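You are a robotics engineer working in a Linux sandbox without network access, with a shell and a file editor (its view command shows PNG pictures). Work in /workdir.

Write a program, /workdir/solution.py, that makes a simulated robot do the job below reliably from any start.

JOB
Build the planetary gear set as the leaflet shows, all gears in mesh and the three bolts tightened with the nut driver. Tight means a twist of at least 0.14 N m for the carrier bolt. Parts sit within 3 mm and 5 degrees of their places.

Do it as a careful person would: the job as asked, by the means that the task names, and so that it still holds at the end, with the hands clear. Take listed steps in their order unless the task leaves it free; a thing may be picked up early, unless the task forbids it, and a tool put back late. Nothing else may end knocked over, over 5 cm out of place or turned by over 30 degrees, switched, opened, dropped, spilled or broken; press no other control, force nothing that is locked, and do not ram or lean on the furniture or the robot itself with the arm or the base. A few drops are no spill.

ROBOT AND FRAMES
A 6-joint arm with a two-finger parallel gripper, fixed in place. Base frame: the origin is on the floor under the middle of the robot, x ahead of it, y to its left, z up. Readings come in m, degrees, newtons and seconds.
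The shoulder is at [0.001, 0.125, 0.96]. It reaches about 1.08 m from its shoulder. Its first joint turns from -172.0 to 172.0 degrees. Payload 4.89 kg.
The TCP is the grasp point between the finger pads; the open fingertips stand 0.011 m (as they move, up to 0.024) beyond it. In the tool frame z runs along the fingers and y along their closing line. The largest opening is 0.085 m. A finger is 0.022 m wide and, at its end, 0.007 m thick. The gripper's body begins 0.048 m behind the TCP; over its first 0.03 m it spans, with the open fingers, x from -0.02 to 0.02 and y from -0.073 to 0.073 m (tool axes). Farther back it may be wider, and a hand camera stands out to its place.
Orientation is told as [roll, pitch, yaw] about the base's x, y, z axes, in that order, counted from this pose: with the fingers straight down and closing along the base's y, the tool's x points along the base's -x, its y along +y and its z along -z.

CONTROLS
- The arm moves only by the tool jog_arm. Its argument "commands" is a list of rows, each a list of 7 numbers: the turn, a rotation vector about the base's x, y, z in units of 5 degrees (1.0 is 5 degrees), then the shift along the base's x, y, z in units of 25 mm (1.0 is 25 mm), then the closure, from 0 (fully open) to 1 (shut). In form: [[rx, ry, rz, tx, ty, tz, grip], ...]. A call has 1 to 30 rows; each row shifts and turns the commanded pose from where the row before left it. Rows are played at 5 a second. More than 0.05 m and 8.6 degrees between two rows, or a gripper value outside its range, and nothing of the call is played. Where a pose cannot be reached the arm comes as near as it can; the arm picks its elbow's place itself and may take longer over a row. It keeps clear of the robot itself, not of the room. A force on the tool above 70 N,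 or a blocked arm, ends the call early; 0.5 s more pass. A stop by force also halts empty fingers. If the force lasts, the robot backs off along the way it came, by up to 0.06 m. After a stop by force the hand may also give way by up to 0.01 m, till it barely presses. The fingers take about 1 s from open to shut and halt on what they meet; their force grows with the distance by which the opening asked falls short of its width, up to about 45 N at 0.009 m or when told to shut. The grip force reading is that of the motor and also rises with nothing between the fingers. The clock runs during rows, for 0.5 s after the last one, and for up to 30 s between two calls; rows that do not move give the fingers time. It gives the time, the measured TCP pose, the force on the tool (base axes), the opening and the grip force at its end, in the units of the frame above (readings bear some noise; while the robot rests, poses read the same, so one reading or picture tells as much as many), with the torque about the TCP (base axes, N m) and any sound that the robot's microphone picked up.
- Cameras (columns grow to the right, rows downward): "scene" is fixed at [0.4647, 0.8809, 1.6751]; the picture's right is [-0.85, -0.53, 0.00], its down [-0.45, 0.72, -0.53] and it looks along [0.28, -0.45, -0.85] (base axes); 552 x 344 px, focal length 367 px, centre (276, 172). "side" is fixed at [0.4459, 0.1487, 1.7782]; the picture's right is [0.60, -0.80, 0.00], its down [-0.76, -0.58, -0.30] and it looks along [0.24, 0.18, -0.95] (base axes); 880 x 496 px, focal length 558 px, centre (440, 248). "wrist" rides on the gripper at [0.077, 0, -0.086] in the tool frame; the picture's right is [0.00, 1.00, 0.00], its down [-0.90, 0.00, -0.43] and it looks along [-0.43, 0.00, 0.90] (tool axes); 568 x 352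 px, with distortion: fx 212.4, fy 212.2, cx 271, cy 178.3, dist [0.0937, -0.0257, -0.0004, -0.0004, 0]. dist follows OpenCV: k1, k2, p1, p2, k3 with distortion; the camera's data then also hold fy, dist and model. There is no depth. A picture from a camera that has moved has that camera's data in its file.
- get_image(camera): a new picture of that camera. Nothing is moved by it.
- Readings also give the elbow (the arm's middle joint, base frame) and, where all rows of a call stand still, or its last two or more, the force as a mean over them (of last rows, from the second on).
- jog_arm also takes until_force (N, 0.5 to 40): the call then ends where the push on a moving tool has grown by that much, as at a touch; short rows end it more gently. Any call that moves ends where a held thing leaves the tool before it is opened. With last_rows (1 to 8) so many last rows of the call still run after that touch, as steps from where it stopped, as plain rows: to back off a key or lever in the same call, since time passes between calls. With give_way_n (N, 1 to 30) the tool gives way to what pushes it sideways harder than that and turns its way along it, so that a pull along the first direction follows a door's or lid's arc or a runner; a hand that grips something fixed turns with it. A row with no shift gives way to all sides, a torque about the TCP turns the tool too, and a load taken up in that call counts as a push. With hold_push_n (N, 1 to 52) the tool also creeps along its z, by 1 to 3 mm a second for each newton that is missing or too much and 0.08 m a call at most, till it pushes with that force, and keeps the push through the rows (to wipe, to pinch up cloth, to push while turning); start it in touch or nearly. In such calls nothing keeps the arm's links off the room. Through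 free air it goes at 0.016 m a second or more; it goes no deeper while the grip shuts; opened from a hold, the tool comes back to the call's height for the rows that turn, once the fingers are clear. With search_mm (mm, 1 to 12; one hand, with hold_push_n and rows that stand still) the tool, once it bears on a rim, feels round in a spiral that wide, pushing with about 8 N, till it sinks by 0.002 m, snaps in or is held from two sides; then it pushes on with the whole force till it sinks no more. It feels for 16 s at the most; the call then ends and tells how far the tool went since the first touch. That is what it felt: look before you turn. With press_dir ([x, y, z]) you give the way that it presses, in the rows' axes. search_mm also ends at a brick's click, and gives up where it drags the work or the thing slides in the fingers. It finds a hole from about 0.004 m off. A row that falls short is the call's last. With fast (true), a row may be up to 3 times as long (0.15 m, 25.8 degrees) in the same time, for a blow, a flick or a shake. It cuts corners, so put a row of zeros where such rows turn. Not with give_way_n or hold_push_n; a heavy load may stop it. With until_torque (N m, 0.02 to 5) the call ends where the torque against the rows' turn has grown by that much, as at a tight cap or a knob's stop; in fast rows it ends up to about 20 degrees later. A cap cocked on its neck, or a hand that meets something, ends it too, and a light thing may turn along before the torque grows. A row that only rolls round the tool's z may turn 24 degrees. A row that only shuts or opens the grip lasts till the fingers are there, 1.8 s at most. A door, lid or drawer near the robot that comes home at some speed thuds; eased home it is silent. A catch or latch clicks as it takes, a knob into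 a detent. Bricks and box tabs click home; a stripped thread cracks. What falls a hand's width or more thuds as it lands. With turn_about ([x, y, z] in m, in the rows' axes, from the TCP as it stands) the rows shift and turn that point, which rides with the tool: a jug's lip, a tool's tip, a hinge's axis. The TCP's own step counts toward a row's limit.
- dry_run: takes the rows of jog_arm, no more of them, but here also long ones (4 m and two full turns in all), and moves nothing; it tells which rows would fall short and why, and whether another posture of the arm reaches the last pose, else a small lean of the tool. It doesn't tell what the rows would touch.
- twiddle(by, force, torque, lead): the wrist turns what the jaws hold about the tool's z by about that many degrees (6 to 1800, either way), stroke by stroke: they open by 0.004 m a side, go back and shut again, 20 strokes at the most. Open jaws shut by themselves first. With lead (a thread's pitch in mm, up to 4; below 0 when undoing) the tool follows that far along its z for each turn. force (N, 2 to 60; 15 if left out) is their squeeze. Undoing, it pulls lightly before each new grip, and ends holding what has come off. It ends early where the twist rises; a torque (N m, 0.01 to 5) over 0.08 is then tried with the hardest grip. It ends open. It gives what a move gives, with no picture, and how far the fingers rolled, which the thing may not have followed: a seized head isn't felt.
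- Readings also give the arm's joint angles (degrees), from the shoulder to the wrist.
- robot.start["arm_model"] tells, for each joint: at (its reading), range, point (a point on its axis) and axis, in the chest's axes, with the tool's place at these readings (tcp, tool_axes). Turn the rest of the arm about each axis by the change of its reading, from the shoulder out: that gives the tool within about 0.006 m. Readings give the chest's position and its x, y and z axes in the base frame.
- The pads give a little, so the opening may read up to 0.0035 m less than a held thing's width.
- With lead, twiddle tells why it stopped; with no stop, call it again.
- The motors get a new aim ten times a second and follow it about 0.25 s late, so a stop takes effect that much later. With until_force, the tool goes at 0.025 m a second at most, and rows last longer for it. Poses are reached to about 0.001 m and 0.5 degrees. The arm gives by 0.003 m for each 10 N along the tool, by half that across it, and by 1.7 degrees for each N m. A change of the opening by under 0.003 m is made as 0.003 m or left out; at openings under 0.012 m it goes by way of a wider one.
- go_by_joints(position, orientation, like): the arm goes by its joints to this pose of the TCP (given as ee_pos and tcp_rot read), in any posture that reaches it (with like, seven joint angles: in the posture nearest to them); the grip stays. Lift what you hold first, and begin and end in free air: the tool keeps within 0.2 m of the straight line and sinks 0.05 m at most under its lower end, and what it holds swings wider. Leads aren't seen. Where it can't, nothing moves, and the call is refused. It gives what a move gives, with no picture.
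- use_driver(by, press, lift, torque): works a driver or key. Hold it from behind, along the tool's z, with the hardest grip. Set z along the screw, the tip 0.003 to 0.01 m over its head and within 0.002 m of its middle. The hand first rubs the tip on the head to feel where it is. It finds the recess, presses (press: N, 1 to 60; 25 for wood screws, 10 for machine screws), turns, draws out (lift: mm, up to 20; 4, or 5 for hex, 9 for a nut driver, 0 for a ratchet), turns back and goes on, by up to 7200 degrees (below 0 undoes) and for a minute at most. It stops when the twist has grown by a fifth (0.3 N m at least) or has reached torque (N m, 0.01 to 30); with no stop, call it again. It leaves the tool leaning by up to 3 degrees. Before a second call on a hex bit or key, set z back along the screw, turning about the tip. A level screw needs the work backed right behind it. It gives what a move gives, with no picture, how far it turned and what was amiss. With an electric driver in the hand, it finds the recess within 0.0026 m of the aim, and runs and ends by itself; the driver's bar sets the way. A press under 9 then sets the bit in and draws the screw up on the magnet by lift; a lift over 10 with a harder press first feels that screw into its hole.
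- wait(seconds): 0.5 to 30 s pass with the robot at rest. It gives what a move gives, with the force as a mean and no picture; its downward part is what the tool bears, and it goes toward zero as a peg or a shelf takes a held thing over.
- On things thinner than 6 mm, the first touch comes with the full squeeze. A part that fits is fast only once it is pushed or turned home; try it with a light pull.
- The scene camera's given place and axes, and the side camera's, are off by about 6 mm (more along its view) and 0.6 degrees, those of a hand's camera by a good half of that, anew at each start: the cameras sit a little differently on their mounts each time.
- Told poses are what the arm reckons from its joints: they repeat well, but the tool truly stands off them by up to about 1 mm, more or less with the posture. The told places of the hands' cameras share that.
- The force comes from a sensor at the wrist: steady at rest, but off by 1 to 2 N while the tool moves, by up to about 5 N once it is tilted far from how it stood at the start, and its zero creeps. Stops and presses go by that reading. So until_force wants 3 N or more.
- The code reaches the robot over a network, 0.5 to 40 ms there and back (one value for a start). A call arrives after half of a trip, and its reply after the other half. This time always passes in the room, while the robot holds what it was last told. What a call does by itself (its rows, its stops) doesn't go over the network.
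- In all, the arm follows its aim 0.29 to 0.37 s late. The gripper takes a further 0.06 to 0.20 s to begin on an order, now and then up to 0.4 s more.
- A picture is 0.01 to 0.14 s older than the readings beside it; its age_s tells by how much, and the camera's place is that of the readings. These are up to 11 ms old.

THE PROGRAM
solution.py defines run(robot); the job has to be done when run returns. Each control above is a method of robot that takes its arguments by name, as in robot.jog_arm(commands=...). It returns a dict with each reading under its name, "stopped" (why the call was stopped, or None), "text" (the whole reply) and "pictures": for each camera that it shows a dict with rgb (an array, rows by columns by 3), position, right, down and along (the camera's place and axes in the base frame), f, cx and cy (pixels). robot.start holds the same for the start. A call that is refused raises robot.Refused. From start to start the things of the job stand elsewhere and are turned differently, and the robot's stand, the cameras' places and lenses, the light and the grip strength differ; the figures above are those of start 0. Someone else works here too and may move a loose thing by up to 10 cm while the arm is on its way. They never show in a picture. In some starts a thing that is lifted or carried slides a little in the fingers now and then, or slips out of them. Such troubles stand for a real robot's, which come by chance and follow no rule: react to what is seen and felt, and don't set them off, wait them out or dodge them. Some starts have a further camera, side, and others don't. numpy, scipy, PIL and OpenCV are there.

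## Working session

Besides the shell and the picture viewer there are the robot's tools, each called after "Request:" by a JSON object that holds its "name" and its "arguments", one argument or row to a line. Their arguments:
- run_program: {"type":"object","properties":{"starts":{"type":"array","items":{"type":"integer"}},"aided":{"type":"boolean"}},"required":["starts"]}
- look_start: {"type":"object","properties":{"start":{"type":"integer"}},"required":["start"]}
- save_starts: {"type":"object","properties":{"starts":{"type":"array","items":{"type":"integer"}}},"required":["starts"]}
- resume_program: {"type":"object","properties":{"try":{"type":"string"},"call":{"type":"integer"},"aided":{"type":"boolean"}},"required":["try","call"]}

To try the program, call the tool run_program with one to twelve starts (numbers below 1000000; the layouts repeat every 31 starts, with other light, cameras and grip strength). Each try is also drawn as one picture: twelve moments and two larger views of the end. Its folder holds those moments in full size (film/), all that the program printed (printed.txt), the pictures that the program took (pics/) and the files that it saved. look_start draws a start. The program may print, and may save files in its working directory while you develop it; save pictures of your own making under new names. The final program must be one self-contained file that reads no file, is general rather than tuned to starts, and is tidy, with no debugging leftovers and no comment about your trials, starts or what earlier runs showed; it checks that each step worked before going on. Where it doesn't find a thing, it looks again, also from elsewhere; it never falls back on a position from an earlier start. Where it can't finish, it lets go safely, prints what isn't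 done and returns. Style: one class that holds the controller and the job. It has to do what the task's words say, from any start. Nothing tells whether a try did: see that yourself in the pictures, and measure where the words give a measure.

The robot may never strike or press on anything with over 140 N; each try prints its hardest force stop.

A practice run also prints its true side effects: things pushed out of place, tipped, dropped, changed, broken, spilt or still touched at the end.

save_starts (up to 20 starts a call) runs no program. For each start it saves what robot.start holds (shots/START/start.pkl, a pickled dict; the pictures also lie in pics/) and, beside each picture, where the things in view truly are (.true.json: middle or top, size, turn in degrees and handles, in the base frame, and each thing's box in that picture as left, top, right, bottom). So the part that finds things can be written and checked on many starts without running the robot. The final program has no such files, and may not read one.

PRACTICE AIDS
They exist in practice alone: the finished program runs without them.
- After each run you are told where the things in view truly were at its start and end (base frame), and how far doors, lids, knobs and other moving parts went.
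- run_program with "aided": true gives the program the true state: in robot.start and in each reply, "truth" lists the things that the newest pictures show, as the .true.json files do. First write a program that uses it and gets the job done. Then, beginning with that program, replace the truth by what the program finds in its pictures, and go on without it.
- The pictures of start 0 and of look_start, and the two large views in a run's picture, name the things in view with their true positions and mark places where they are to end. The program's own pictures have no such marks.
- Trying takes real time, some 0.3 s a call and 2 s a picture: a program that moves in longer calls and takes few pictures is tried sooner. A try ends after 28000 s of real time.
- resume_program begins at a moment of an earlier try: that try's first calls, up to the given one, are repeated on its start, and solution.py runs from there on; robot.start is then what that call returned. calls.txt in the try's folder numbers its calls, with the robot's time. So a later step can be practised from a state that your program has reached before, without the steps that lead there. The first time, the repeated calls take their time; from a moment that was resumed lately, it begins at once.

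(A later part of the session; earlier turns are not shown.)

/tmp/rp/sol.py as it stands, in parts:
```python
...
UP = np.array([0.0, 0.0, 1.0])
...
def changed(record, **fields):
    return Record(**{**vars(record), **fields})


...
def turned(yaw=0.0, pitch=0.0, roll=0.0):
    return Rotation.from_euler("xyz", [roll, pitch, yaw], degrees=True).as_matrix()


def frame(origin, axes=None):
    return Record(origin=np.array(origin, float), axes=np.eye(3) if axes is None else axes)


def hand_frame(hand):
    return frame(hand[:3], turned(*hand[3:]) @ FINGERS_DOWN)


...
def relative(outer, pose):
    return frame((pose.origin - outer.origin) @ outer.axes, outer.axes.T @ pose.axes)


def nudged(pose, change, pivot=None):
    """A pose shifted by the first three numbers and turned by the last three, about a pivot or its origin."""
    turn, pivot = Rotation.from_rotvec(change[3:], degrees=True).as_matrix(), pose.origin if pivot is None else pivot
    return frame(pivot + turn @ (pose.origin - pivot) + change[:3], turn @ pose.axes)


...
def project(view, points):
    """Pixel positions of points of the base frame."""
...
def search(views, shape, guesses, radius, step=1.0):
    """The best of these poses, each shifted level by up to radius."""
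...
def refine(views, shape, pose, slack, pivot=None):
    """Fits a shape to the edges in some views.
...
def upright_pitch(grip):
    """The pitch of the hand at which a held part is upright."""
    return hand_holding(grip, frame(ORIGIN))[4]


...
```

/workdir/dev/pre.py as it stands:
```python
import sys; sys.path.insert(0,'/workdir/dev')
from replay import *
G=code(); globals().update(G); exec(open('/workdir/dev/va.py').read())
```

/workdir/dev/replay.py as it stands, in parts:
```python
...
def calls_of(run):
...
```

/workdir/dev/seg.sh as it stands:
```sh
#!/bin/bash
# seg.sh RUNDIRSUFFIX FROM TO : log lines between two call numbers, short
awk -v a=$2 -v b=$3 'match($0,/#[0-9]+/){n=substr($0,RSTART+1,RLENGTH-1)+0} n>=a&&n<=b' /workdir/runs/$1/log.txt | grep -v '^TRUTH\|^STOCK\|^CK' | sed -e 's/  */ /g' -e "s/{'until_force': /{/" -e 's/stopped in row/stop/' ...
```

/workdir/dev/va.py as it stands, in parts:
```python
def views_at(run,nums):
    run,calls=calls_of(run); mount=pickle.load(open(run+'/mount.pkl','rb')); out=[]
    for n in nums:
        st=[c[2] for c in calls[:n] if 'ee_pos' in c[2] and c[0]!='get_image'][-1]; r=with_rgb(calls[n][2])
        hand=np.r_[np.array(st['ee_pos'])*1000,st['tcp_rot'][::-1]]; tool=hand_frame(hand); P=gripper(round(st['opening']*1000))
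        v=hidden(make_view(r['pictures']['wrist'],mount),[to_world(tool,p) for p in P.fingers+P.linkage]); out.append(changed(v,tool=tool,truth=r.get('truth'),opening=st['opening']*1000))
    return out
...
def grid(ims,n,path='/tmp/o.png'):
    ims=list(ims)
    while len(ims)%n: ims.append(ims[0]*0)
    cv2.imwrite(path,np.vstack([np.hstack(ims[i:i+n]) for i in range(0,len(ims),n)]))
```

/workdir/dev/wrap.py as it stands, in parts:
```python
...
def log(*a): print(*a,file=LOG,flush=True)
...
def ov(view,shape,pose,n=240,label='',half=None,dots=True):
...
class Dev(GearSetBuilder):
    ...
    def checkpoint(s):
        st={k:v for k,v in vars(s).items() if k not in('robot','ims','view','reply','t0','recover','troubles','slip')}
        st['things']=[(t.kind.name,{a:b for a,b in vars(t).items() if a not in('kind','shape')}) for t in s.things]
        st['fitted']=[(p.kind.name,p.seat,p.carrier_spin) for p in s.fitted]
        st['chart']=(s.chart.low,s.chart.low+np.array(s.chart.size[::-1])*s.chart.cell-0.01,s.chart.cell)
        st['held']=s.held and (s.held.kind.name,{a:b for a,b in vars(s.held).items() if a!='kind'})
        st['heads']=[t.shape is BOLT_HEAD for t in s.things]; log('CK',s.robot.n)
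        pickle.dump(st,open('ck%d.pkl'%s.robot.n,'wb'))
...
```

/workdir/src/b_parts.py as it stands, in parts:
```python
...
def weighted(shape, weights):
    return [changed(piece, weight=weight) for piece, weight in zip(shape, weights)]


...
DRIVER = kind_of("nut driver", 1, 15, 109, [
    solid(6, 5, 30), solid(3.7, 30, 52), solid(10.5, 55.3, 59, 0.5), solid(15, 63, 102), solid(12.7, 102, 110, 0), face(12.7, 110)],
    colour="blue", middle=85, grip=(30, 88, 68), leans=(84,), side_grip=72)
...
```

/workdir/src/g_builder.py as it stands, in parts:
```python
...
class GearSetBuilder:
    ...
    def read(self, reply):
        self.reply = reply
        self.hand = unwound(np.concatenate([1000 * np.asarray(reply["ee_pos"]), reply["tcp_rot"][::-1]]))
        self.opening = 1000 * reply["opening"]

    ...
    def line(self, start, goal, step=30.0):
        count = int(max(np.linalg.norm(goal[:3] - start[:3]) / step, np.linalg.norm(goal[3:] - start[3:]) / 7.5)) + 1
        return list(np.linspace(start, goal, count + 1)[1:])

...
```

Request:
{"name": "run_program", "arguments": {
  "starts": [2,10,8,3,12,7,9],
  "aided": true
}}

```text
start 2: the program ran to its end; ended at 263 s after 103 calls; force stops 0; side effects: gs planet0 is still touched; picture: runs/027_start2/film.png
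truly, at the start (base frame, m): planet carrier middle [0.67, 0.254, 0.757], turned 95.0 degrees; bronze thrust washer middle [0.698, 0.538, 0.759], turned -95.0 degrees; bronze thrust washer middle [0.694, 0.49, 0.759], turned -95.0 degrees; bronze thrust washer middle [0.69, 0.442, 0.759], turned -95.0 degrees; bronze thrust washer middle [0.685, 0.394, 0.759], turned -95.0 degrees; needle bearing middle [0.545, 0.499, 0.749], turned -78.0 degrees; planet gear middle [0.567, 0.115, 0.749], turned -10.0 degrees; needle bearing middle [0.581, 0.645, 0.749], turned -39.0 degrees; planet gear middle [0.866, 0.22, 0.749], turned -179.0 degrees; needle bearing middle [0.537, 0.254, 0.749], turned 140.0 degrees; planet gear middle [0.576, -0.145, 0.749], turned 84.0 degrees; sun gear middle [0.828, 0.333, 0.768], turned -174.0 degrees; ring gear middle [0.789, 0.036, 0.756], turned -25.0 degrees; carrier plate middle [0.83, 0.549, 0.75], turned -80.0 degrees; thrust bearing middle [0.626, 0.021, 0.745], turned 116.0 degrees; carrier bolt middle [0.535, 0.395, 0.747], turned -141.0 degrees
truly, at the end (base frame, m): planet carrier middle [0.67, 0.254, 0.757], turned 95.0 degrees; bronze thrust washer middle [0.698, 0.538, 0.759], turned -95.0 degrees; bronze thrust washer middle [0.694, 0.49, 0.759], turned -95.0 degrees; bronze thrust washer middle [0.69, 0.442, 0.759], turned -95.0 degrees; bronze thrust washer middle [0.686, 0.394, 0.759], turned -95.0 degrees; needle bearing middle [0.545, 0.499, 0.749], turned -78.0 degrees; planet gear middle [0.533, 0.422, 0.764], turned 112.0 degrees; needle bearing middle [0.581, 0.645, 0.749], turned -39.0 degrees; planet gear middle [0.866, 0.22, 0.749], turned -179.0 degrees; needle bearing middle [0.537, 0.254, 0.749],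 turned 140.0 degrees; planet gear middle [0.576, -0.145, 0.749], turned 84.0 degrees; sun gear middle [0.828, 0.333, 0.768], turned -174.0 degrees; ring gear middle [0.789, 0.036, 0.756], turned -25.0 degrees; carrier plate middle [0.83, 0.549, 0.75], turned -80.0 degrees; thrust bearing middle [0.626, 0.021, 0.745], turned 116.0 degrees; carrier bolt middle [0.54, 0.389, 0.747], turned -52.0 degrees
empt
    if not r: s.done+=1; s.checkpoint()
                         ~~~~~~~~~~~~^^
  File "solution.py", line 1814, in checkpoint
    pickle.dump(st,open('ck%d.pkl'%s.robot.n,'wb'))
    ~~~~~~~~~~~^^^^^^^^^^^^^^^^^^^^^^^^^^^^^^^^^^^^
AttributeError: Can't get local object 'drop.<locals>.<lambda>'

start 10: the program ran to its end; ended at 315 s after 131 calls; force stops 0; side effects: gs ring is still touched; picture: runs/027_start10/film.png
truly, at the start (base frame, m): planet carrier middle [0.831, 0.316, 0.757], turned 1.0 degrees; bronze thrust washer middle [0.642, 0.663, 0.759], turned -83.0 degrees; bronze thrust washer middle [0.647, 0.615, 0.759], turned -83.0 degrees; bronze thrust washer middle [0.653, 0.568, 0.759], turned -83.0 degrees; bronze thrust washer middle [0.659, 0.52, 0.759], turned -83.0 degrees; needle bearing middle [0.875, 0.503, 0.749], turned 145.0 degrees; planet gear middle [0.626, -0.014, 0.749], turned -76.0 degrees; needle bearing middle [0.532, 0.367, 0.749], turned 119.0 degrees; planet gear middle [0.6, 0.234, 0.749], turned 112.0 degrees; needle bearing middle [0.551, 0.53, 0.749], turned -83.0 degrees; planet gear middle [0.557, -0.005, 0.749], turned 32.0 degrees; sun gear middle [0.587, 0.367, 0.768], turned 86.0 degrees; ring gear middle [0.726, 0.125, 0.756], turned 15.0 degrees; carrier plate middle [0.837, 0.607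, 0.75], turned 116.0 degrees; thrust bearing middle [0.52, 0.293, 0.745], turned 106.0 degrees; carrier bolt middle [0.726, 0.387, 0.747], turned 118.0 degrees
truly, at the end (base frame, m): planet carrier middle [0.831, 0.316, 0.757], turned 1.0 degrees; bronze thrust washer middle [0.641, 0.663, 0.759], turned -83.0 degrees; bronze thrust washer middle [0.647, 0.615, 0.759], turned -83.0 degrees; bronze thrust washer middle [0.653, 0.567, 0.759], turned -83.0 degrees; bronze thrust washer middle [0.659, 0.52, 0.759], turned -83.0 degrees; needle bearing middle [0.875, 0.503, 0.749], turned 145.0 degrees; planet gear middle [0.626, -0.014, 0.749], turned -76.0 degrees; needle bearing middle [0.532, 0.367, 0.749], turned 119.0 degrees; planet gear middle [0.6, 0.234, 0.749], turned 112.0 degrees; needle bearing middle [0.551, 0.53, 0.749], turned -83.0 degrees; planet gear middle [0.557, -0.005, 0.749], turned 32.0 degrees; sun gear middle [0.587, 0.367, 0.768], turned 86.0 degrees; ring gear middle [0.73, 0.151, 0.77], turned 68.0 degrees; carrier plate middle [0.837, 0.607, 0.75], turned 116.0 degrees; thrust bearing middle [0.52, 0.293, 0.745], turned 106.0 degrees; carrier bolt middle [0.726, 0.387, 0.747], turned 118.0 degrees
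empt
    if not r: s.done+=1; s.checkpoint()
                         ~~~~~~~~~~~~^^
  File "solution.py", line 1814, in checkpoint
    pickle.dump(st,open('ck%d.pkl'%s.robot.n,'wb'))
    ~~~~~~~~~~~^^^^^^^^^^^^^^^^^^^^^^^^^^^^^^^^^^^^
AttributeError: Can't get local object 'drop.<locals>.<lambda>'

start 8: the program ran to its end; ended at 269 s after 106 calls; force stops 0; side effects: gs driver is still touched; picture: runs/027_start8/film.png
truly, at the start (base frame, m): planet carrier middle [0.751, 0.272, 0.757], turned -116.0 degrees; bronze thrust washer middle [0.621, 0.574, 0.759], turned -104.0 degrees; bronze thrust washer middle [0.609, 0.528, 0.759], turned -104.0 degrees; bronze thrust washer middle [0.597, 0.481, 0.759], turned -104.0 degrees; bronze thrust washer middle [0.585, 0.435, 0.759], turned -104.0 degrees; needle bearing middle [0.476, 0.594, 0.749], turned 169.0 degrees; planet gear middle [0.493, 0.067, 0.749], turned -158.0 degrees; needle bearing middle [0.572, 0.262, 0.749], turned -132.0 degrees; planet gear middle [0.576, 0.203, 0.749], turned 72.0 degrees; needle bearing middle [0.469, 0.36, 0.749], turned 0.0 degrees; planet gear middle [0.725, -0.148, 0.749], turned 155.0 degrees; sun gear middle [0.7, 0.517, 0.768], turned 94.0 degrees; ring gear middle [0.629, 0.045, 0.756], turned 84.0 degrees; carrier plate middle [0.749, 0.682, 0.75], turned 132.0 degrees; thrust bearing middle [0.555, -0.115, 0.745], turned 17.0 degrees; carrier bolt middle [0.54, 0.311, 0.747], turned 61.0 degrees
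truly, at the end (base frame, m): planet carrier middle [0.751, 0.272, 0.757], turned -116.0 degrees; bronze thrust washer middle [0.621, 0.574, 0.759], turned -104.0 degrees; bronze thrust washer middle [0.609, 0.528, 0.759], turned -104.0 degrees; bronze thrust washer middle [0.597, 0.481, 0.759], turned -104.0 degrees; bronze thrust washer middle [0.585, 0.435, 0.759], turned -104.0 degrees; needle bearing middle [0.476, 0.594, 0.749], turned 169.0 degrees; planet gear middle [0.493, 0.067, 0.749], turned -158.0 degrees; needle bearing middle [0.572, 0.262, 0.749], turned -132.0 degrees; planet gear middle [0.576, 0.203, 0.749], turned 72.0 degrees; needle bearing middle [0.469, 0.36, 0.749], turned 0.0 degrees; planet gear middle [0.725, -0.148, 0.749], turned 155.0 degrees; sun gear middle [0.7, 0.517, 0.768], turned 94.0 degrees; ring gear middle [0.629, 0.045, 0.756], turned 84.0 degrees; carrier plate middle [0.749, 0.682, 0.75], turned 132.0 degrees; thrust bearing middle [0.555, -0.115, 0.745], turned 17.0 degrees; carrier bolt middle [0.54, 0.311, 0.747], turned 61.0 degrees
empt
    if not r: s.done+=1; s.checkpoint()
                         ~~~~~~~~~~~~^^
  File "solution.py", line 1814, in checkpoint
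    pickle.dump(st,open('ck%d.pkl'%s.robot.n,'wb'))
    ~~~~~~~~~~~^^^^^^^^^^^^^^^^^^^^^^^^^^^^^^^^^^^^
AttributeError: Can't get local object 'drop.<locals>.<lambda>'

start 3: the program ran to its end; ended at 264 s after 102 calls; force stops 0; side effects: gs sun is still touched; picture: runs/027_start3/film.png
truly, at the start (base frame, m): planet carrier middle [0.783, 0.262, 0.757], turned 178.0 degrees; bronze thrust washer middle [0.618, 0.552, 0.759], turned -90.0 degrees; bronze thrust washer middle [0.618, 0.504, 0.759], turned -90.0 degrees; bronze thrust washer middle [0.618, 0.456, 0.759], turned -90.0 degrees; bronze thrust washer middle [0.618, 0.408, 0.759], turned -90.0 degrees; needle bearing middle [0.558, 0.329, 0.749], turned -16.0 degrees; planet gear middle [0.593, -0.068, 0.749], turned 86.0 degrees; needle bearing middle [0.511, 0.498, 0.749], turned 105.0 degrees; planet gear middle [0.496, 0.294, 0.749], turned -22.0 degrees; needle bearing middle [0.469, 0.443, 0.749], turned 78.0 degrees; planet gear middle [0.517, -0.142, 0.749], turned 116.0 degrees; sun gear middle [0.484, 0.573, 0.768], turned 33.0 degrees; ring gear middle [0.716, 0.068, 0.756], turned -39.0 degrees; carrier plate middle [0.744, 0.467, 0.75], turned 18.0 degrees; thrust bearing middle [0.5, 0.187, 0.745], turned -69.0 degrees; carrier bolt middle [0.777, 0.621, 0.747], turned 134.0 degrees
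truly, at the end (base frame, m): planet carrier middle [0.783, 0.262, 0.757], turned 178.0 degrees; bronze thrust washer middle [0.618, 0.552, 0.759], turned -90.0 degrees; bronze thrust washer middle [0.618, 0.504, 0.759], turned -90.0 degrees; bronze thrust washer middle [0.618, 0.456, 0.759], turned -90.0 degrees; bronze thrust washer middle [0.618, 0.408, 0.759], turned -90.0 degrees; needle bearing middle [0.558, 0.329, 0.749], turned -16.0 degrees; planet gear middle [0.593, -0.068, 0.749], turned 86.0 degrees; needle bearing middle [0.511, 0.498, 0.749], turned 105.0 degrees; planet gear middle [0.496, 0.294, 0.749], turned -22.0 degrees; needle bearing middle [0.469, 0.443, 0.749], turned 78.0 degrees; planet gear middle [0.517, -0.142, 0.749], turned 116.0 degrees; sun gear middle [0.81, 0.489, 0.786], turned 15.0 degrees; ring gear middle [0.716, 0.068, 0.756], turned -39.0 degrees; carrier plate middle [0.744, 0.467, 0.75], turned 18.0 degrees; thrust bearing middle [0.5, 0.187, 0.745], turned -69.0 degrees; carrier bolt middle [0.777, 0.621, 0.747], turned 134.0 degrees
empt
    if not r: s.done+=1; s.checkpoint()
                         ~~~~~~~~~~~~^^
  File "solution.py", line 1814, in checkpoint
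    pickle.dump(st,open('ck%d.pkl'%s.robot.n,'wb'))
    ~~~~~~~~~~~^^^^^^^^^^^^^^^^^^^^^^^^^^^^^^^^^^^^
AttributeError: Can't get local object 'drop.<locals>.<lambda>'

start 12: the program ran to its end; ended at 1076 s after 473 calls; force stops 0; side effects: none; picture: runs/027_start12/film.png
truly, at the start (base frame, m): planet carrier middle [0.608, 0.335, 0.757], turned -178.0 degrees; bronze thrust washer middle [0.649, 0.607, 0.759], turned -124.0 degrees; bronze thrust washer middle [0.622, 0.568, 0.759], turned -124.0 degrees; bronze thrust washer middle [0.595, 0.528, 0.759], turned -124.0 degrees; bronze thrust washer middle [0.568, 0.488, 0.759], turned -124.0 degrees; needle bearing middle [0.747, 0.56, 0.749], turned -50.0 degrees; planet gear middle [0.542, -0.029, 0.749], turned -162.0 degrees; needle bearing middle [0.473, 0.376, 0.749], turned 76.0 degrees; planet gear middle [0.469, 0.143, 0.749], turned -174.0 degrees; needle bearing middle [0.699, 0.767, 0.749], turned 51.0 degrees; planet gear middle [0.493, 0.257, 0.749], turned 1.0 degrees; sun gear middle [0.775, 0.373, 0.768], turned -107.0 degrees; ring gear middle [0.619, 0.117, 0.756], turned -108.0 degrees; carrier plate middle [0.797, 0.665, 0.75], turned 32.0 degrees; thrust bearing middle [0.594, -0.092, 0.745], turned 180.0 degrees; carrier bolt middle [0.714, 0.354, 0.747], turned -27.0 degrees
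truly, at the end (base frame, m): planet carrier middle [0.608, 0.335, 0.757], turned -178.0 degrees; bronze thrust washer middle [0.649, 0.607, 0.759], turned -124.0 degrees; bronze thrust washer middle [0.622, 0.568, 0.759], turned -124.0 degrees; bronze thrust washer middle [0.595, 0.528, 0.759], turned -124.0 degrees; bronze thrust washer middle [0.568, 0.489, 0.759], turned -124.0 degrees; needle bearing middle [0.747, 0.56, 0.749], turned -50.0 degrees; planet gear middle [0.542, -0.029, 0.749], turned -162.0 degrees; needle bearing middle [0.473, 0.376, 0.749], turned 76.0 degrees; planet gear middle [0.469, 0.143, 0.749], turned -174.0 degrees; needle bearing middle [0.699, 0.767, 0.749], turned 51.0 degrees; planet gear middle [0.493, 0.257, 0.749], turned 1.0 degrees; sun gear middle [0.611, 0.332, 0.775], turned -160.0 degrees; ring gear middle [0.619, 0.117, 0.756], turned -108.0 degrees; carrier plate middle [0.797, 0.665, 0.75], turned 32.0 degrees; thrust bearing middle [0.594, -0.092, 0.745], turned 180.0 degrees; carrier bolt middle [0.714, 0.354, 0.747], turned -27.0 degrees

start 7: the program ran to its end; ended at 299 s after 121 calls; force stops 0; side effects: gs sun is still touched; picture: runs/027_start7/film.png
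truly, at the start (base frame, m): planet carrier middle [0.668, 0.349, 0.757], turned -99.0 degrees; bronze thrust washer middle [0.63, 0.657, 0.759], turned -100.0 degrees; bronze thrust washer middle [0.622, 0.61, 0.759], turned -100.0 degrees; bronze thrust washer middle [0.613, 0.563, 0.759], turned -100.0 degrees; bronze thrust washer middle [0.605, 0.515, 0.759], turned -100.0 degrees; needle bearing middle [0.551, 0.314, 0.749], turned -70.0 degrees; planet gear middle [0.522, 0.042, 0.749], turned 119.0 degrees; needle bearing middle [0.476, 0.498, 0.749], turned -6.0 degrees; planet gear middle [0.487, 0.14, 0.749], turned 104.0 degrees; needle bearing middle [0.472, 0.325, 0.749], turned -26.0 degrees; planet gear middle [0.495, 0.268, 0.749], turned -16.0 degrees; sun gear middle [0.802, 0.469, 0.768], turned -130.0 degrees; ring gear middle [0.703, 0.114, 0.756], turned -88.0 degrees; carrier plate middle [0.794, 0.625, 0.75], turned -79.0 degrees; thrust bearing middle [0.562, 0.173, 0.745], turned 167.0 degrees; carrier bolt middle [0.522, 0.437, 0.747], turned 27.0 degrees
truly, at the end (base frame, m): planet carrier middle [0.668, 0.349, 0.757], turned -99.0 degrees; bronze thrust washer middle [0.63, 0.657, 0.759], turned -100.0 degrees; bronze thrust washer middle [0.622, 0.61, 0.759], turned -100.0 degrees; bronze thrust washer middle [0.613, 0.563, 0.759], turned -100.0 degrees; bronze thrust washer middle [0.605, 0.515, 0.759], turned -100.0 degrees; needle bearing middle [0.551, 0.314, 0.749], turned -70.0 degrees; planet gear middle [0.522, 0.042, 0.749], turned 119.0 degrees; needle bearing middle [0.476, 0.498, 0.749], turned -6.0 degrees; planet gear middle [0.487, 0.14, 0.749], turned 104.0 degrees; needle bearing middle [0.472, 0.325,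 0.749], turned -26.0 degrees; planet gear middle [0.495, 0.268, 0.749], turned -16.0 degrees; sun gear middle [0.72, 0.49, 0.783], turned -155.0 degrees; ring gear middle [0.703, 0.114, 0.756], turned -88.0 degrees; carrier plate middle [0.794, 0.625, 0.75], turned -79.0 degrees; thrust bearing middle [0.562, 0.173, 0.745], turned 167.0 degrees; carrier bolt middle [0.522, 0.437, 0.747], turned 27.0 degrees
empt
    if not r: s.done+=1; s.checkpoint()
                         ~~~~~~~~~~~~^^
  File "solution.py", line 1814, in checkpoint
    pickle.dump(st,open('ck%d.pkl'%s.robot.n,'wb'))
    ~~~~~~~~~~~^^^^^^^^^^^^^^^^^^^^^^^^^^^^^^^^^^^^
AttributeError: Can't get local object 'drop.<locals>.<lambda>'

start 9: the program ran to its end; ended at 747 s after 431 calls; force stops 0; side effects: gs driver is still touched; picture: runs/027_start9/film.png
truly, at the start (base frame, m): planet carrier middle [0.705, 0.354, 0.757], turned 15.0 degrees; bronze thrust washer middle [0.679, 0.65, 0.759], turned -87.0 degrees; bronze thrust washer middle [0.681, 0.602, 0.759], turned -87.0 degrees; bronze thrust washer middle [0.683, 0.554, 0.759], turned -87.0 degrees; bronze thrust washer middle [0.685, 0.506, 0.759], turned -87.0 degrees; needle bearing middle [0.583, 0.425, 0.749], turned -148.0 degrees; planet gear middle [0.55, 0.335, 0.749], turned 23.0 degrees; needle bearing middle [0.54, 0.477, 0.749], turned 147.0 degrees; planet gear middle [0.621, 0.15, 0.749], turned -1.0 degrees; needle bearing middle [0.569, 0.526, 0.749], turned 124.0 degrees; planet gear middle [0.638, -0.13, 0.749], turned 163.0 degrees; sun gear middle [0.85, 0.503, 0.768], turned -97.0 degrees; ring gear middle [0.739, 0.107, 0.756], turned 92.0 degrees; carrier plate middle [0.858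, 0.657, 0.75], turned 83.0 degrees; thrust bearing middle [0.566, 0.232, 0.745], turned 157.0 degrees; carrier bolt middle [0.537, 0.425, 0.747], turned 119.0 degrees
truly, at the end (base frame, m): planet carrier middle [0.705, 0.354, 0.757], turned 15.0 degrees; bronze thrust washer middle [0.679, 0.65, 0.759], turned -87.0 degrees; bronze thrust washer middle [0.681, 0.602, 0.759], turned -87.0 degrees; bronze thrust washer middle [0.683, 0.554, 0.759], turned -87.0 degrees; bronze thrust washer middle [0.685, 0.506, 0.759], turned -87.0 degrees; needle bearing middle [0.583, 0.425, 0.749], turned -148.0 degrees; planet gear middle [0.55, 0.335, 0.749], turned 23.0 degrees; needle bearing middle [0.54, 0.477, 0.749], turned 147.0 degrees; planet gear middle [0.621, 0.15, 0.749], turned -1.0 degrees; needle bearing middle [0.569, 0.526, 0.749], turned 124.0 degrees; planet gear middle [0.638, -0.13, 0.749], turned 163.0 degrees; sun gear middle [0.85, 0.503, 0.768], turned -97.0 degrees; ring gear middle [0.739, 0.107, 0.756], turned 92.0 degrees; carrier plate middle [0.858, 0.657, 0.75], turned 83.0 degrees; thrust bearing middle [0.566, 0.232, 0.745], turned 157.0 degrees; carrier bolt middle [0.537, 0.425, 0.747], turned 119.0 degrees
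empt
    if not r: s.done+=1; s.checkpoint()
                         ~~~~~~~~~~~~^^
  File "solution.py", line 1814, in checkpoint
    pickle.dump(st,open('ck%d.pkl'%s.robot.n,'wb'))
    ~~~~~~~~~~~^^^^^^^^^^^^^^^^^^^^^^^^^^^^^^^^^^^^
AttributeError: Can't get local object 'drop.<locals>.<lambda>'
```

```bash
cd /workdir; sed -i "s/'t0','recover','troubles','slip')}/'t0','recover','troubles','slip','candidates')}/" dev/wrap.py; cat > dev/dt.sh <<'E'
#!/bin/bash
# dt.sh RUN: key lines of a drop test
sed -n '/DROPTEST/,$p' /workdir/runs/$1/log.txt | grep -v '^   #\|^TRUTH\|^CK\|^  \|^Trace\|^Attr' | sed -e '/^STOCK/{s/^\(STOCK #[0-9]*\).*; \([^;]*FALLEN\).*/\1 \2/;t;s/^\(STOCK #[0-9]*\).*; \(nut driver[^;]*\).*/\1 \2/;t;s/^\(STOCK #[0-9]*\).*; \(sun[^;]*\).*/\1 \2/}' -e 's/  */ /g' -e 's/real.*//' -e 's/MEASURE/M/' -e 's/RuntimeError//' | cut -c1-${2:-140}
E
chmod +x dev/dt.sh; for s in 2 10 8 3 7; do echo == $s; dev/dt.sh 027_start$s | tail -n +5; done
```

```text
== 2
STOCK #93 nut driver 0.75 [ 727 -142  825] L0
M #98 planet gear 0.73 [533.99 422.48 749.38] moved [ 0.3 -0.13 -0.03] lean 0.0 spin -7.5 TRUE d=[0.99 0.48 0.38] tilt 0 dyaw 0.5
PICK #98 planet gear fit cost 1.2 [533.99 422.48 766.37 100.46 0. 0. ] 53.5

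END 
== 10
TROUBLE #65 ('test drop') in ['step']
STOCK #97 ring gear 0.75 [552 571 771] L14 FALLEN
M #102 ring gear 0.81 [552.16 570.18 771.83] moved [-0.3 -0.71 0.35] lean 14.3 spin 150.8 TRUE d=[ 0.16 -0.82 -0.17] tilt 14 dyaw -3.7
PICK #102 ring gear move cost 15.0 [584.12 623.52 780.23 150.79 0. 0. ] 23.5
M #116 ring gear 0.57 [726.95 147.94 756.51] moved [-3.02 -1.98 -1.8 ] lean 0.0 spin 166.0 TRUE d=[-3.05 -2.06 0.51] tilt 0 dyaw 0.5
M #121 ring gear 0.79 [729.58 150.09 756.51] moved [2.63 2.16 0. ] lean 0.0 spin 162.3 TRUE d=[-0.42 0.09 0.51] tilt 0 dyaw -3.2
M #126 ring gear 0.75 [729.59 150.57 756.51] moved [0.01 0.48 0. ] lean 0.0 spin 162.2 TRUE d=[-0.41 0.57 0.51] tilt 0 dyaw -3.3
PICK #126 ring gear fit cost 0.1 [742.69 89.77 764.68 12.16 0. 0. ] 23.5

END 
== 8
STOCK #96 nut driver 0.78 [790 109 820] L0
M #101 nut driver 0.56 [787.43 108.03 825.39] moved [-2.82 -0.87 5.46] lean 0.0 spin 0.0 
PICK #101 nut driver fit cost 0.1 [787.43 108.03 831.62 12. 0. 0. ] 42

END 
== 3
STOCK #91 nut driver 0.76 [ 773 -104  825] L0
M #97 sun gear 0.69 [814.79 491.08 756.26] moved [ 5.06 1.95 -2.68] lean 0.0 spin 5.6 TRUE d=[ 4.79 2.08 -2.74] tilt 8 dyaw -9.4
PICK #97 sun gear fit cost 0.1 [814.79 491.08 800. 29.55 0. 0. ] 34.4

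END 
== 7
STOCK #95 nut driver 0.80 [682 -48 824] L0
M #102 sun gear 0.65 [477.61 618.59 763.13] moved [ 0.67 1.5 -0.4 ] lean 111.0 spin -30.1 TRUE d=[ 0.16 -1.36 -0.17] tilt 110 dyaw -3.1
PICK #102 sun gear raise cost 102.0 [441.48 632.57 763.24 158.85 60. 0. ] 34.4
M #116 sun gear 0.69 [719.97 489.51 755.5 ] moved [-0.03 -0.48 -0.01] lean 0.0 spin 124.5 TRUE d=[-0.03 -1.49 -0.5 ] tilt 0 dyaw -0.5
PICK #116 sun gear fit cost 0.1 [719.97 489.51 799.23 40.51 0. 0. ] 34.4

END 
```

```bash
cd /workdir; for s in 9 12; do echo == $s; dev/dt.sh 027_start$s 130 | tail -n +5 | awk '/^GRIP/{g++; if(g>3) next} !/^GRIP/{g=0} {print}' | head -48; done
```

```text
== 9
STOCK #89 nut driver 0.46 [846 119 753] L87
M #94 nut driver 0.44 [844.87 123.77 756.81] moved [-0.72 4.3 3.82] lean 82.6 spin -55.3 
PICK #94 nut driver move cost 219.7 [844.74 125.75 771.79 93.73 0. 0. ] 42
M #109 nut driver 0.51 [879.64 116.85 756.05] moved [-0.36 6.85 -0.83] lean 84.7 spin 65.1 
PICK #109 nut driver raise cost 101.8 [878.64 124.18 767.05 97.81 60. 0. ] 42
GRIP #115 nut driver [27.38 1.07 91.43] change [-1.66 0.77 1.77] [-0.38 -1.39 0.05] score 0.31 
GRIP #119 nut driver [51.45 1.61 75.31] change [ 24.07 0.55 -16.12] [-0.56 19.26 -0. ] score 0.33 
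M #119 driver's stand 0.67 [876.4 1.35 752.59] moved [-0.04 0.13 1.12] lean 0.0 spin 83.2 
GRIP #123 nut driver [45.6 1.53 78.7 ] change [-5.85 -0.09 3.39] [-0.04 -4.33 0.03] score 0.38 
GRIP #128 nut driver [49.7 1.95 76.45] change [ 4.1 0.43 -2.25] [-0.25 3.07 0.01] score 0.29 
GRIP #132 nut driver [41.83 1.67 82.63] change [-7.87 -0.28 6.19] [ 0.11 -6.61 -0.07] score 0.27 
INSERT #188 nut driver lowerings 15 left 25.0
TROUBLE #188 ("the nut driver doesn't go into its seat") in ['step', 'take', 'put_down', 'stand_driver', 'insert', 'insert']
STOCK #225 nut driver 0.42 [ 880 -110  755] L85
M #231 nut driver 0.40 [ 879.63 -110.03 755.71] moved [-0.61 -0.25 1.04] lean 85.6 spin -135.2 
PICK #231 nut driver raise cost 103.0 [ 872.88 -113.07 766.75 -155.79 60. 0. ] 42
GRIP #237 nut driver [37.56 -0.2 84.61] change [ 6.77 -0.04 -4.55] [0.19 5.32 0.05] score 0.48 
GRIP #241 nut driver [36.64 0.57 85.38] change [-0.93 0.77 0.77] [-0.1 -0.77 0.09] score 0.36 
M #241 driver's stand 0.71 [875.47 1.39 752.59] moved [-0.76 0.16 0.71] lean 0.0 spin 82.5 
GRIP #245 nut driver [32.69 0.77 88.06] change [-3.95 0.19 2.68] [-0.04 -3.2 0.03] score 0.30 
GRIP #250 nut driver [30.3 1.05 89.32] change [-2.39 0.29 1.26] [-0.23 -1.81 0.02] score 0.29 
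GRIP #254 nut driver [45.24 0.83 78.77] change [ 14.94 -0.23 -10.55] [ 0.28 11.97 0.04] score 0.30 
INSERT #307 nut driver lowerings 15 left 26.4
TROUBLE #307 ("the nut driver doesn't go into its seat") in ['step', 'take', 'put_down', 'stand_driver', 'insert', 'insert']
STOCK #346 nut driver 0.44 [ 882 -113  754] L88
M #351 nut driver 0.44 [ 881.07 -113.32 754.97] moved [-1.36 -0.58 1.12] lean 87.7 spin -118.0 
PICK #351 nut driver raise cost 109.0 [ 875.28 -115.66 767.96 -157.98 60. 0. ] 42
GRIP #357 nut driver [31.83 1.47 88.17] change [-0.11 1.62 0.96] [-1.05 -0.36 0.03] score 0.44 
GRIP #361 nut driver [35.63 1.72 85.07] change [ 3.8 0.25 -3.1 ] [-0.97 3.07 -0.05] score 0.20 
M #361 driver's stand 0.71 [875.57 1.6 752.59] moved [-0.74 0.39 0.58] lean 0.0 spin 82.0 
GRIP #365 nut driver [31.11 1.76 87.74] change [-4.52 0.04 2.67] [-0.2 -3.5 -0.02] score 0.24 
GRIP #369 nut driver [30.96 1.75 87.75] change [-0.15 -0.01 0.01] [-0.02 -0.09 -0.04] score 0.25 
GRIP #373 nut driver [41.92 1.43 79.66] change [10.96 -0.32 -8.1 ] [ 0.45 8.89 -0.01] score 0.24 
INSERT #418 nut driver lowerings 14 left 2.6
M #421 nut driver 0.74 [875.9 0.6 824.09] moved [ 0.33 -0.99 0. ] lean 0.0 spin 0.0 
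M #426 nut driver 0.71 [876.41 0.68 824.09] moved [0.51 0.08 0. ] lean 0.0 spin 0.0 
PICK #426 nut driver fit cost 0.0 [876.41 0.68 830.33 0. 0. 0. ] 42

END 
== 12
STOCK #92 sun gear 0.72 [775 372 756] L0
TROUBLE #92 ('there is no nut driver in sight that the fingers can take') in ['step', 'take']
STOCK #124 sun gear 0.79 [774 372 756] L0
TROUBLE #124 ('there is no nut driver in sight that the fingers can take') in ['step', 'take']
STOCK #163 sun gear 0.77 [774 372 756] L0
TROUBLE #163 ('there is no nut driver in sight that the fingers can take') in ['step', 'take']
STOCK #198 sun gear 0.73 [774 372 756] L0
TROUBLE #198 ('there is no nut driver in sight that the fingers can take') in ['step', 'take']
STOCK #235 sun gear 0.88 [774 372 757] L0
TROUBLE #235 ('there is no nut driver in sight that the fingers can take') in ['step', 'take']
DROPTEST FAILED nut driver SystemError('too many troubles')
DROPTEST sun gear [599.76 361.01 740.6 ]
M #243 sun gear 0.62 [774.62 371.85 756.16] moved [ 0.55 -0.51 -0.62] lean 0.0 spin -6.9 TRUE d=[-0.38 -1.15 0.16] tilt 0 dyaw 0.1
PICK #243 sun gear fit cost 0.0 [774.62 371.85 799.9 29.08 0. 0. ] 34.4
TROUBLE #251 ('test drop') in ['step']
STOCK #287 sun gear 0.50 [493 261 762] L25 FALLEN
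M #292 sun gear 0.50 [491.98 257.38 758.15] moved [-0.54 -3.55 -3.61] lean 15.5 spin -90.9 TRUE d=[-116.91 -76.69 -5.29] tilt 90 d
TROUBLE #297 ('the sun gear is not where it was seen') in ['step', 'take', 'approach', 'measure', 'measure']
STOCK #329 sun gear 0.50 [612 318 778] L61 FALLEN
TROUBLE #334 ('the sun gear is not where it was seen') in ['step', 'take', 'approach', 'measure', 'measure']
STOCK #372 nut driver 0.47 [543 443 757] L89
TROUBLE #372 ('there is no sun gear in sight that the fingers can take') in ['step', 'take']
STOCK #407 sun gear 0.53 [607 340 773] L51 FALLEN
M #412 sun gear 0.52 [608.44 336.52 774.1 ] moved [ 1.42 -3.27 1.01] lean 50.7 spin -91.8 TRUE d=[ 0.62 -3.76 6.7 ] tilt 90 dyaw -
PICK #412 sun gear move cost 31.7 [608.61 304.31 805.51 -91.83 46. 0. ] 34.4
TROUBLE #418 ('the fingers missed the sun gear') in ['step', 'take', 'pick', 'pick']
STOCK #454 sun gear 0.47 [567 494 761] L27 FALLEN
M #459 sun gear 0.45 [567.62 494.99 768.16] moved [1.06 0.53 7.55] lean 26.9 spin -116.2 TRUE d=[-46.08 158.29 3.87] tilt 90 dyaw 
M #464 sun gear 0.63 [560.22 480.86 768.06] moved [ -7.4 -14.13 -0.1 ] lean 13.9 spin -99.5 TRUE d=[-51.29 146.02 4.71] tilt 90 dy
TROUBLE #469 ('the sun gear is not where it was seen') in ['step', 'take', 'approach', 'measure', 'measure']
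DROPTEST FAILED sun gear SystemError('too many troubles')
END 
```

```bash
cd /workdir; cat > /tmp/t.py <<'E'
exec(open('/workdir/dev/pre.py').read())
import re
L=open('/workdir/runs/027_start9/log.txt').read().split('\n')
ims=[]
for n in (115,119,123,237,241,254,357,361):
    v=views_at('027_start9',[n])[0]
    a=np.clip(v.image[:,:,::-1],0,255); a=(255*(a/255)**0.7).astype(np.uint8)
    ims.append(cv2.putText(cv2.resize(a[90:330,211:331],None,fx=2,fy=2,interpolation=cv2.INTER_CUBIC),str(n),(3,14),0,.5,(0,255,255),1))
grid(ims,8)
E
python3 /tmp/t.py; dev/seg.sh 027_start9 109 133 150 | grep '^ *#' | head -24
```

```text
 #110 1 [879.7 117.7 812.1] [97.4 60. -0.3] F [-0.4, -0.2, -2.0] M [-0.24, -0.03, 0.06] op 42.2 0.1 
 #111 2 [879. 124.4 812.2] [97.4 60. -0.3] F [-0.7, -1.3, -2.0] M [-0.17, -0.06, 0.09] op 42.2 0.1 
 #112 16 {5.0} [878.9 124.1 767.5] [97.4 60. -0.3] F [-0.2, -1.3, -0.8] M [-0.03, 0.0, 0.03] op 42.2 0.0 
 #113 1 [879. 124.3 768.2] [98.2 59.8 0.2] F [0.7, -1.1, -0.8] M [-0.23, 0.01, -0.01] op 29.4 28.4 
 #114 3 [878.9 124.1 782.5] [98.3 59.7 0.3] F [-1.0, -0.5, -2.8] M [-0.23, -0.07, 0.09] op 29.4 29.4 
 #116 22 [924.6 3.8 898.2] [ 3.7 -23.5 -0.6] F [-0.1, -0.2, -1.9] M [-0.01, -0.08, -0.01] op 29.4 28.7 
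 #118 6 [864.4 0.5 888. ] [ 3.7 -23.5 -0.6] F [1.1, -0.3, -1.3] M [0.03, 0.12, 0.02] op 29.4 28.6 
 #120 4 [863.2 0.9 854.7] [ 4.1 -42.9 -1.4] F [1.8, 0.1, -0.7] M [-0.03, 0.18, 0.0] op 29.4 29.1 
 #121 23 {4} [863.1 1.1 850.6] [ 4.2 -42.9 -1.5] F [1.7, -0.3, -1.0] M [0.02, -0.06, 0.02] op 29.4 28.4 stop 7: FORCE 
 #122 2 [863.1 1. 854.5] [ 4.2 -42.8 -1.4] F [1.7, 0.1, -2.2] M [-0.01, 0.03, -0.01] op 29.4 29.0 
 #124 2 [862.7 -0.8 854.4] [ 3.7 -38.5 -0.9] F [1.5, -0.4, -1.7] M [0.03, 0.07, 0.06] op 29.4 28.7 
 #125 2 [862.8 -0.7 854.3] [ 3.6 -38.3 -1.5] F [2.0, -0.3, -2.2] M [0.04, 0.08, 0.03] op 29.4 28.6 
 #126 23 {4} [862.7 -0.7 852.1] [ 3.6 -38.3 -1.5] F [1.5, -0.7, -0.9] M [0.08, -0.02, 0.06] op 29.4 29.1 stop 5: FORCE 
 #127 2 [862.7 -0.7 853.6] [ 3.6 -38.2 -1.5] F [0.2, -1.5, -1.7] M [0.18, -0.06, 0.12] op 29.4 28.9 
 #129 2 [861.6 2.2 854.7] [ 3.9 -41.6 -2. ] F [1.5, -0.2, -1.4] M [0.01, 0.07, -0.02] op 29.4 28.6 
 #130 23 {4} [861.8 2.3 851. ] [ 4. -41.8 -2.1] F [1.9, -0.2, -0.3] M [-0.01, 0.06, -0.01] op 29.4 28.4 stop 7: FORCE 
 #131 2 [861.7 2.2 853.6] [ 4. -41.6 -2.1] F [2.2, -0.7, -1.6] M [0.07, 0.15, 0.05] op 29.4 28.9 
 #133 2 [865. -0.3 856.3] [ 3.5 -35. -1.4] F [0.0, -0.6, -1.5] M [0.04, -0.05, 0.05] op 29.4 28.8 
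```

View /tmp/o.png

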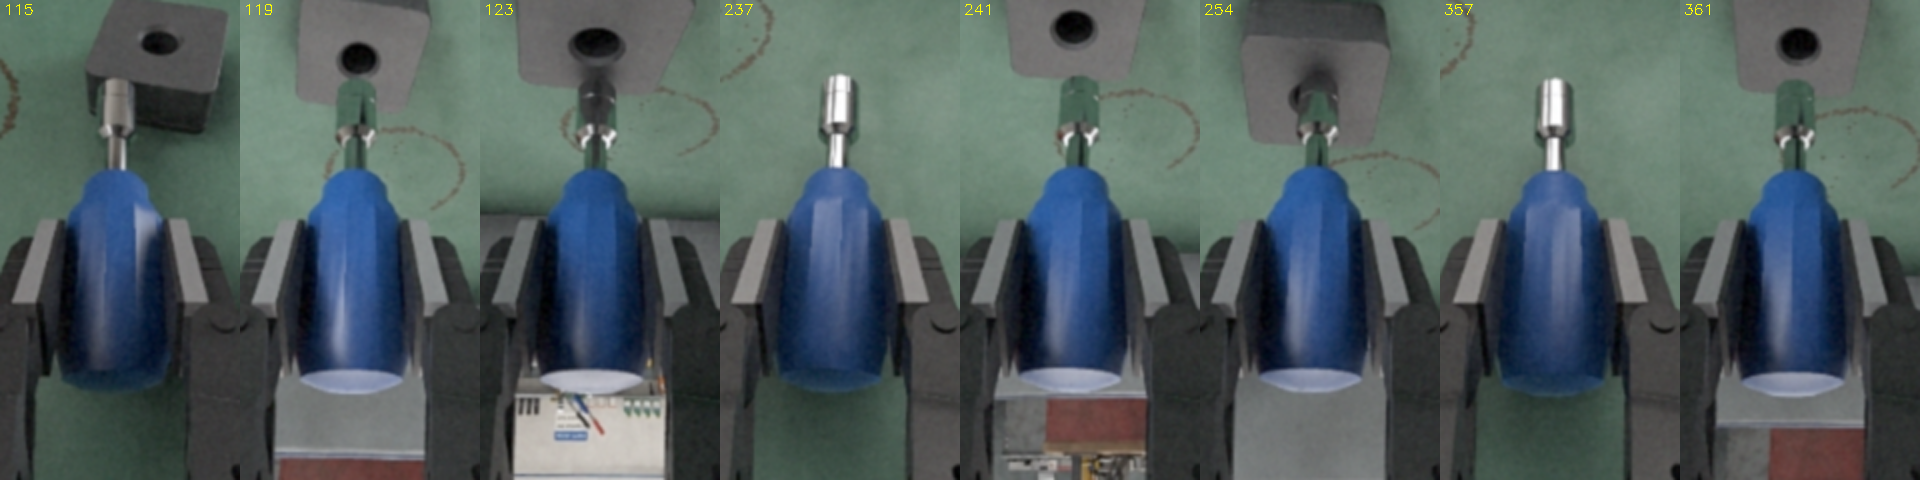

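```bash
cd /workdir; dev/seg.sh 027_start9 408 419 150 | grep '^ *#' | tail -7; cat > /tmp/t.py <<'E'
exec(open('/workdir/dev/pre.py').read())
r,calls=calls_of('027_start9')
# pose of the driver in the hand when it stood in its stand
h=calls[418][2]; tool=hand_frame(np.r_[np.array(h['ee_pos'])*1000,h['tcp_rot'][::-1]])
print(relative(tool,frame([876.0,0.9,739.2+2.6])).origin, h['tcp_rot'])
def loc(v): return changed(v,eye=relative(v.tool,frame(v.eye)).origin,axes=v.axes@v.tool.axes,clear=np.ones_like(v.clear))
def gp(tilt,slide,off):
    ax=turned(0,180+tilt); p=np.array([0,0,12.])+off*ax[:,0]
    return frame(p-(82+slide)*ax[:,2],ax)
ims=[]
for n in (357,361):
    v=loc(views_at('027_start9',[n])[0])
    for tilt in (19,25):
        g=gp(tilt,0,0); print(g.origin); ims.append(ov(v,DRIVER.shape,g,n=480,half=90,label='%d %d'%(n,tilt)))
grid(ims,4)
E
python3 /tmp/t.py
```

```text
 #412 2 [859.4 3.9 853.8] [ -3.4 -36.6 -1.8] F [0.4, -0.2, -2.0] M [0.02, -0.05, 0.0] op 28.8 28.7 
 #413 23 {4} [859.4 4. 851.2] [ -3.4 -36.7 -1.8] F [1.4, -0.5, -0.3] M [0.05, 0.01, 0.02] op 28.8 28.7 stop 5: FORCE 
 #414 2 [859.6 3.9 854.1] [ -3.4 -36.6 -1.8] F [0.8, -0.6, -2.0] M [0.05, -0.01, 0.01] op 28.8 28.9 
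 #416 3 [869. 3.7 856.8] [ -3.7 -26.5 -2.2] F [0.6, -0.4, -1.7] M [0.03, 0.03, 0.0] op 28.8 29.3 
 #417 23 {4} [868.3 4. 834.8] [ -3.7 -26.6 -2.2] F [0.2, -0.6, 0.1] M [0.09, -0.02, 0.03] op 28.8 28.5 stop 21: FORCE 
 #418 2 {8} [868.1 4. 834.4] [ -3.7 -26.7 -2.2] F [-1.8, 0.1, 6.6] M [0.03, -0.01, 0.0] op 28.8 28.7 
 #419 1 [868.1 4. 834.3] [ -3.7 -26.7 -2.2] F [0.3, -0.6, 0.2] M [0.06, 0.0, 0.02] op 41.3 0.0 
[34.39  0.73 86.39] [-2.2, -26.7, -3.7]
[26.7   0.   89.53]
[34.65  0.   86.32]
[26.7   0.   89.53]
[34.65  0.   86.32]
```

View /tmp/o.png

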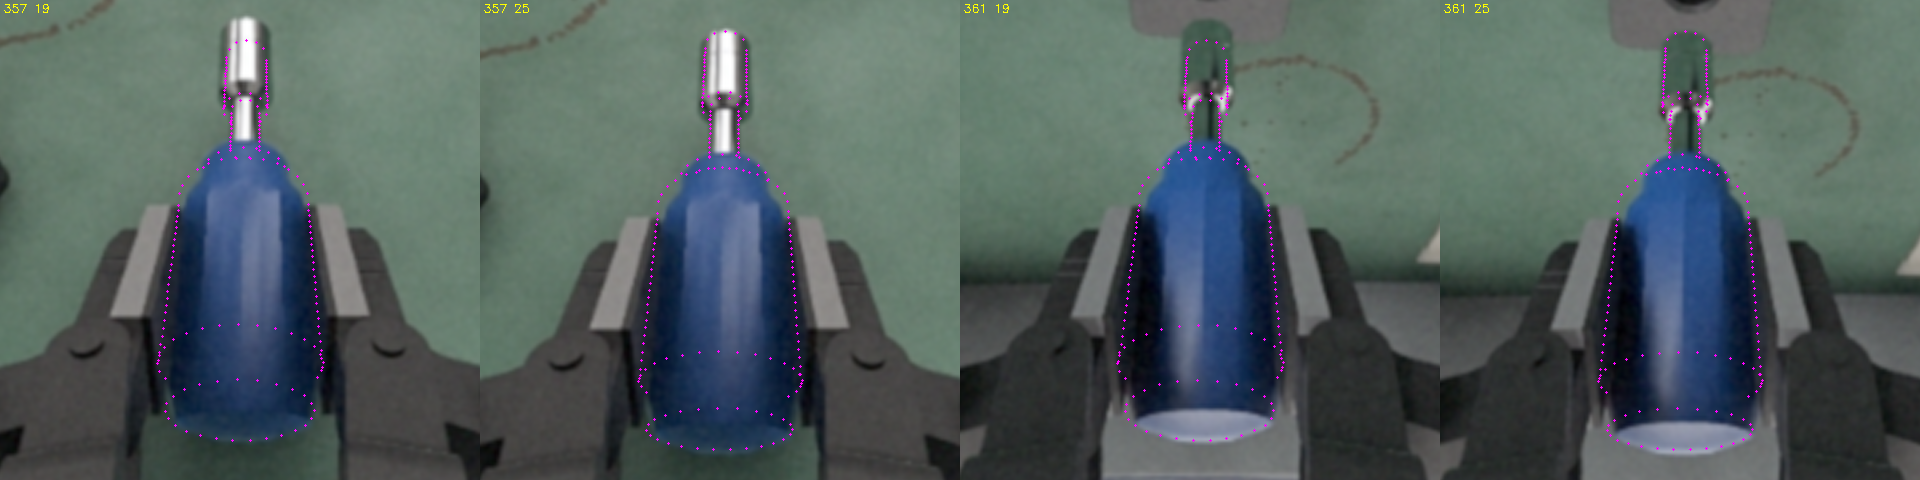

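```bash
cd /workdir; cat > /tmp/t.py <<'E'
exec(open('/workdir/dev/pre.py').read())
import re
L=open('/workdir/runs/027_start9/log.txt').read().split('\n')
N=[int(l.split()[1][1:]) for l in L if l.startswith('GRIP')]
def loc(v): return changed(v,eye=relative(v.tool,frame(v.eye)).origin,axes=v.axes@v.tool.axes,clear=np.ones_like(v.clear))
def gp(tilt,slide,off):
    ax=turned(0,180+tilt); p=np.array([0,0,12.])+off*ax[:,0]
    return frame(p-(82+slide)*ax[:,2],ax)
V={n:loc(views_at('027_start9',[n])[0]) for n in N if n in(115,119,123,128,132,237,241,245,250,254,357,361,365,369,373,415)}
def fit(v,shape,start,offs):
    pivot=10*UP
    gs=[nudged(start,np.array([*(s*start.axes[:,2]+o*start.axes[:,0]),0,t,0]),pivot) for s in range(-6,7) for t in np.arange(-12,12.1,1.5) for o in offs]
    return refine([v],shape,search([v],shape,gs,0),(1.5,0.5,3,1,3,0),pivot)
for name,w,offs in (('ends',(0,0,2,0,0,1),(0,)),('sock',(1,0,2,0,0,1),(0,)),('sock',(1,0,2,0,0,1),(-1.5,0,1.5)),('sock',(2,1,2,0,0,0.5),(0,))):
    shape=weighted(DRIVER.shape,w); print(name,w,offs)
    print(' '.join('%d:%.1f,%.1f(%.0f)'%(n,*(g:=fit(v,shape,gp(22,1,0.5),offs)).origin[::2],-upright_pitch(g)) for n,v in V.items()))
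E
python3 /tmp/t.py
```

```text
ends (0, 0, 2, 0, 0, 1) (0,)
115:33.8,86.8(24) 119:39.4,83.0(29) 123:39.3,82.6(28) 128:39.2,82.9(28) 132:39.3,82.5(28) 237:40.5,82.8(29) 241:41.9,82.8(30) 245:41.8,82.6(30) 250:42.3,82.2(31) 254:42.2,82.4(31) 357:39.1,82.7(28) 361:40.4,82.9(30) 365:40.2,82.4(30) 369:40.2,82.4(30) 373:40.4,82.5(30) 415:38.6,82.5(28)
sock (1, 0, 2, 0, 0, 1) (0,)
115:34.2,86.6(25) 119:39.6,82.5(28) 123:40.6,82.8(30) 128:39.2,82.8(28) 132:39.1,82.6(28) 237:40.0,83.1(28) 241:41.7,82.8(30) 245:42.1,82.5(30) 250:42.5,82.1(31) 254:42.2,82.4(31) 357:34.2,85.8(24) 361:40.7,82.7(30) 365:40.0,82.6(30) 369:40.3,82.3(30) 373:40.6,82.4(30) 415:45.8,77.0(34)
sock (1, 0, 2, 0, 0, 1) (-1.5, 0, 1.5)
115:39.4,84.0(30) 119:39.6,82.5(28) 123:40.7,83.1(31) 128:40.3,83.0(30) 132:41.0,83.0(31) 237:36.1,85.4(24) 241:39.3,82.6(27) 245:41.6,82.3(30) 250:42.5,82.1(31) 254:42.2,82.4(31) 357:34.2,85.8(24) 361:40.7,82.7(30) 365:40.1,82.3(29) 369:38.7,83.4(30) 373:40.6,82.4(30) 415:45.8,77.0(34)
sock (2, 1, 2, 0, 0, 0.5) (0,)
115:40.4,83.0(30) 119:33.5,86.2(23) 123:40.5,83.0(30) 128:39.6,82.9(29) 132:37.8,83.4(27) 237:35.6,88.5(25) 241:35.7,85.9(25) 245:41.7,82.7(30) 250:42.2,82.3(31) 254:42.1,82.5(31) 357:34.1,87.4(25) 361:41.5,80.9(30) 365:39.9,82.6(30) 369:40.5,82.3(30) 373:40.3,82.6(30) 415:45.4,77.3(34)
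```

```bash
cd /workdir; grep -h -A16 'nut driver' shots/0/pics/*scene*.true.json | tr -d ' \n' | cut -c1-400; echo; cat > /tmp/t.py <<'E'
exec(open('/workdir/dev/pre.py').read())
def loc(v): return changed(v,eye=relative(v.tool,frame(v.eye)).origin,axes=v.axes@v.tool.axes,clear=np.ones_like(v.clear))
ims=[]
for n in (357,361):
    v=loc(views_at('027_start9',[n])[0]); print(v.eye,v.axes.round(3))
    c=int(round(project(v,np.array([0,0.8,12.]))[0]))
    a=np.clip(v.image[:,:,::-1],0,255); a=(255*(a/255)**0.7).astype(np.uint8)
    for r0 in (120,245):
        k=8; b=cv2.resize(a[r0:r0+70,c-30:c+30],None,fx=k,fy=k,interpolation=cv2.INTER_CUBIC)
        for r in range(r0,r0+70,5): y=int((r-r0+.5)*k); cv2.line(b,(0,y),(30,y),(0,255,255)); cv2.putText(b,str(r),(32,y+4),0,.4,(0,255,255))
        ims.append(b)
grid(ims,4)
E
python3 /tmp/t.py
```

```text
[ 74.22   3.42 -84.39] [[-0.01  1.    0.01]
 [-0.9  -0.01 -0.43]
 [-0.43 -0.01  0.9 ]]
[ 74.36   3.52 -84.35] [[-0.01  1.    0.  ]
 [-0.9  -0.01 -0.43]
 [-0.43 -0.01  0.9 ]]
```

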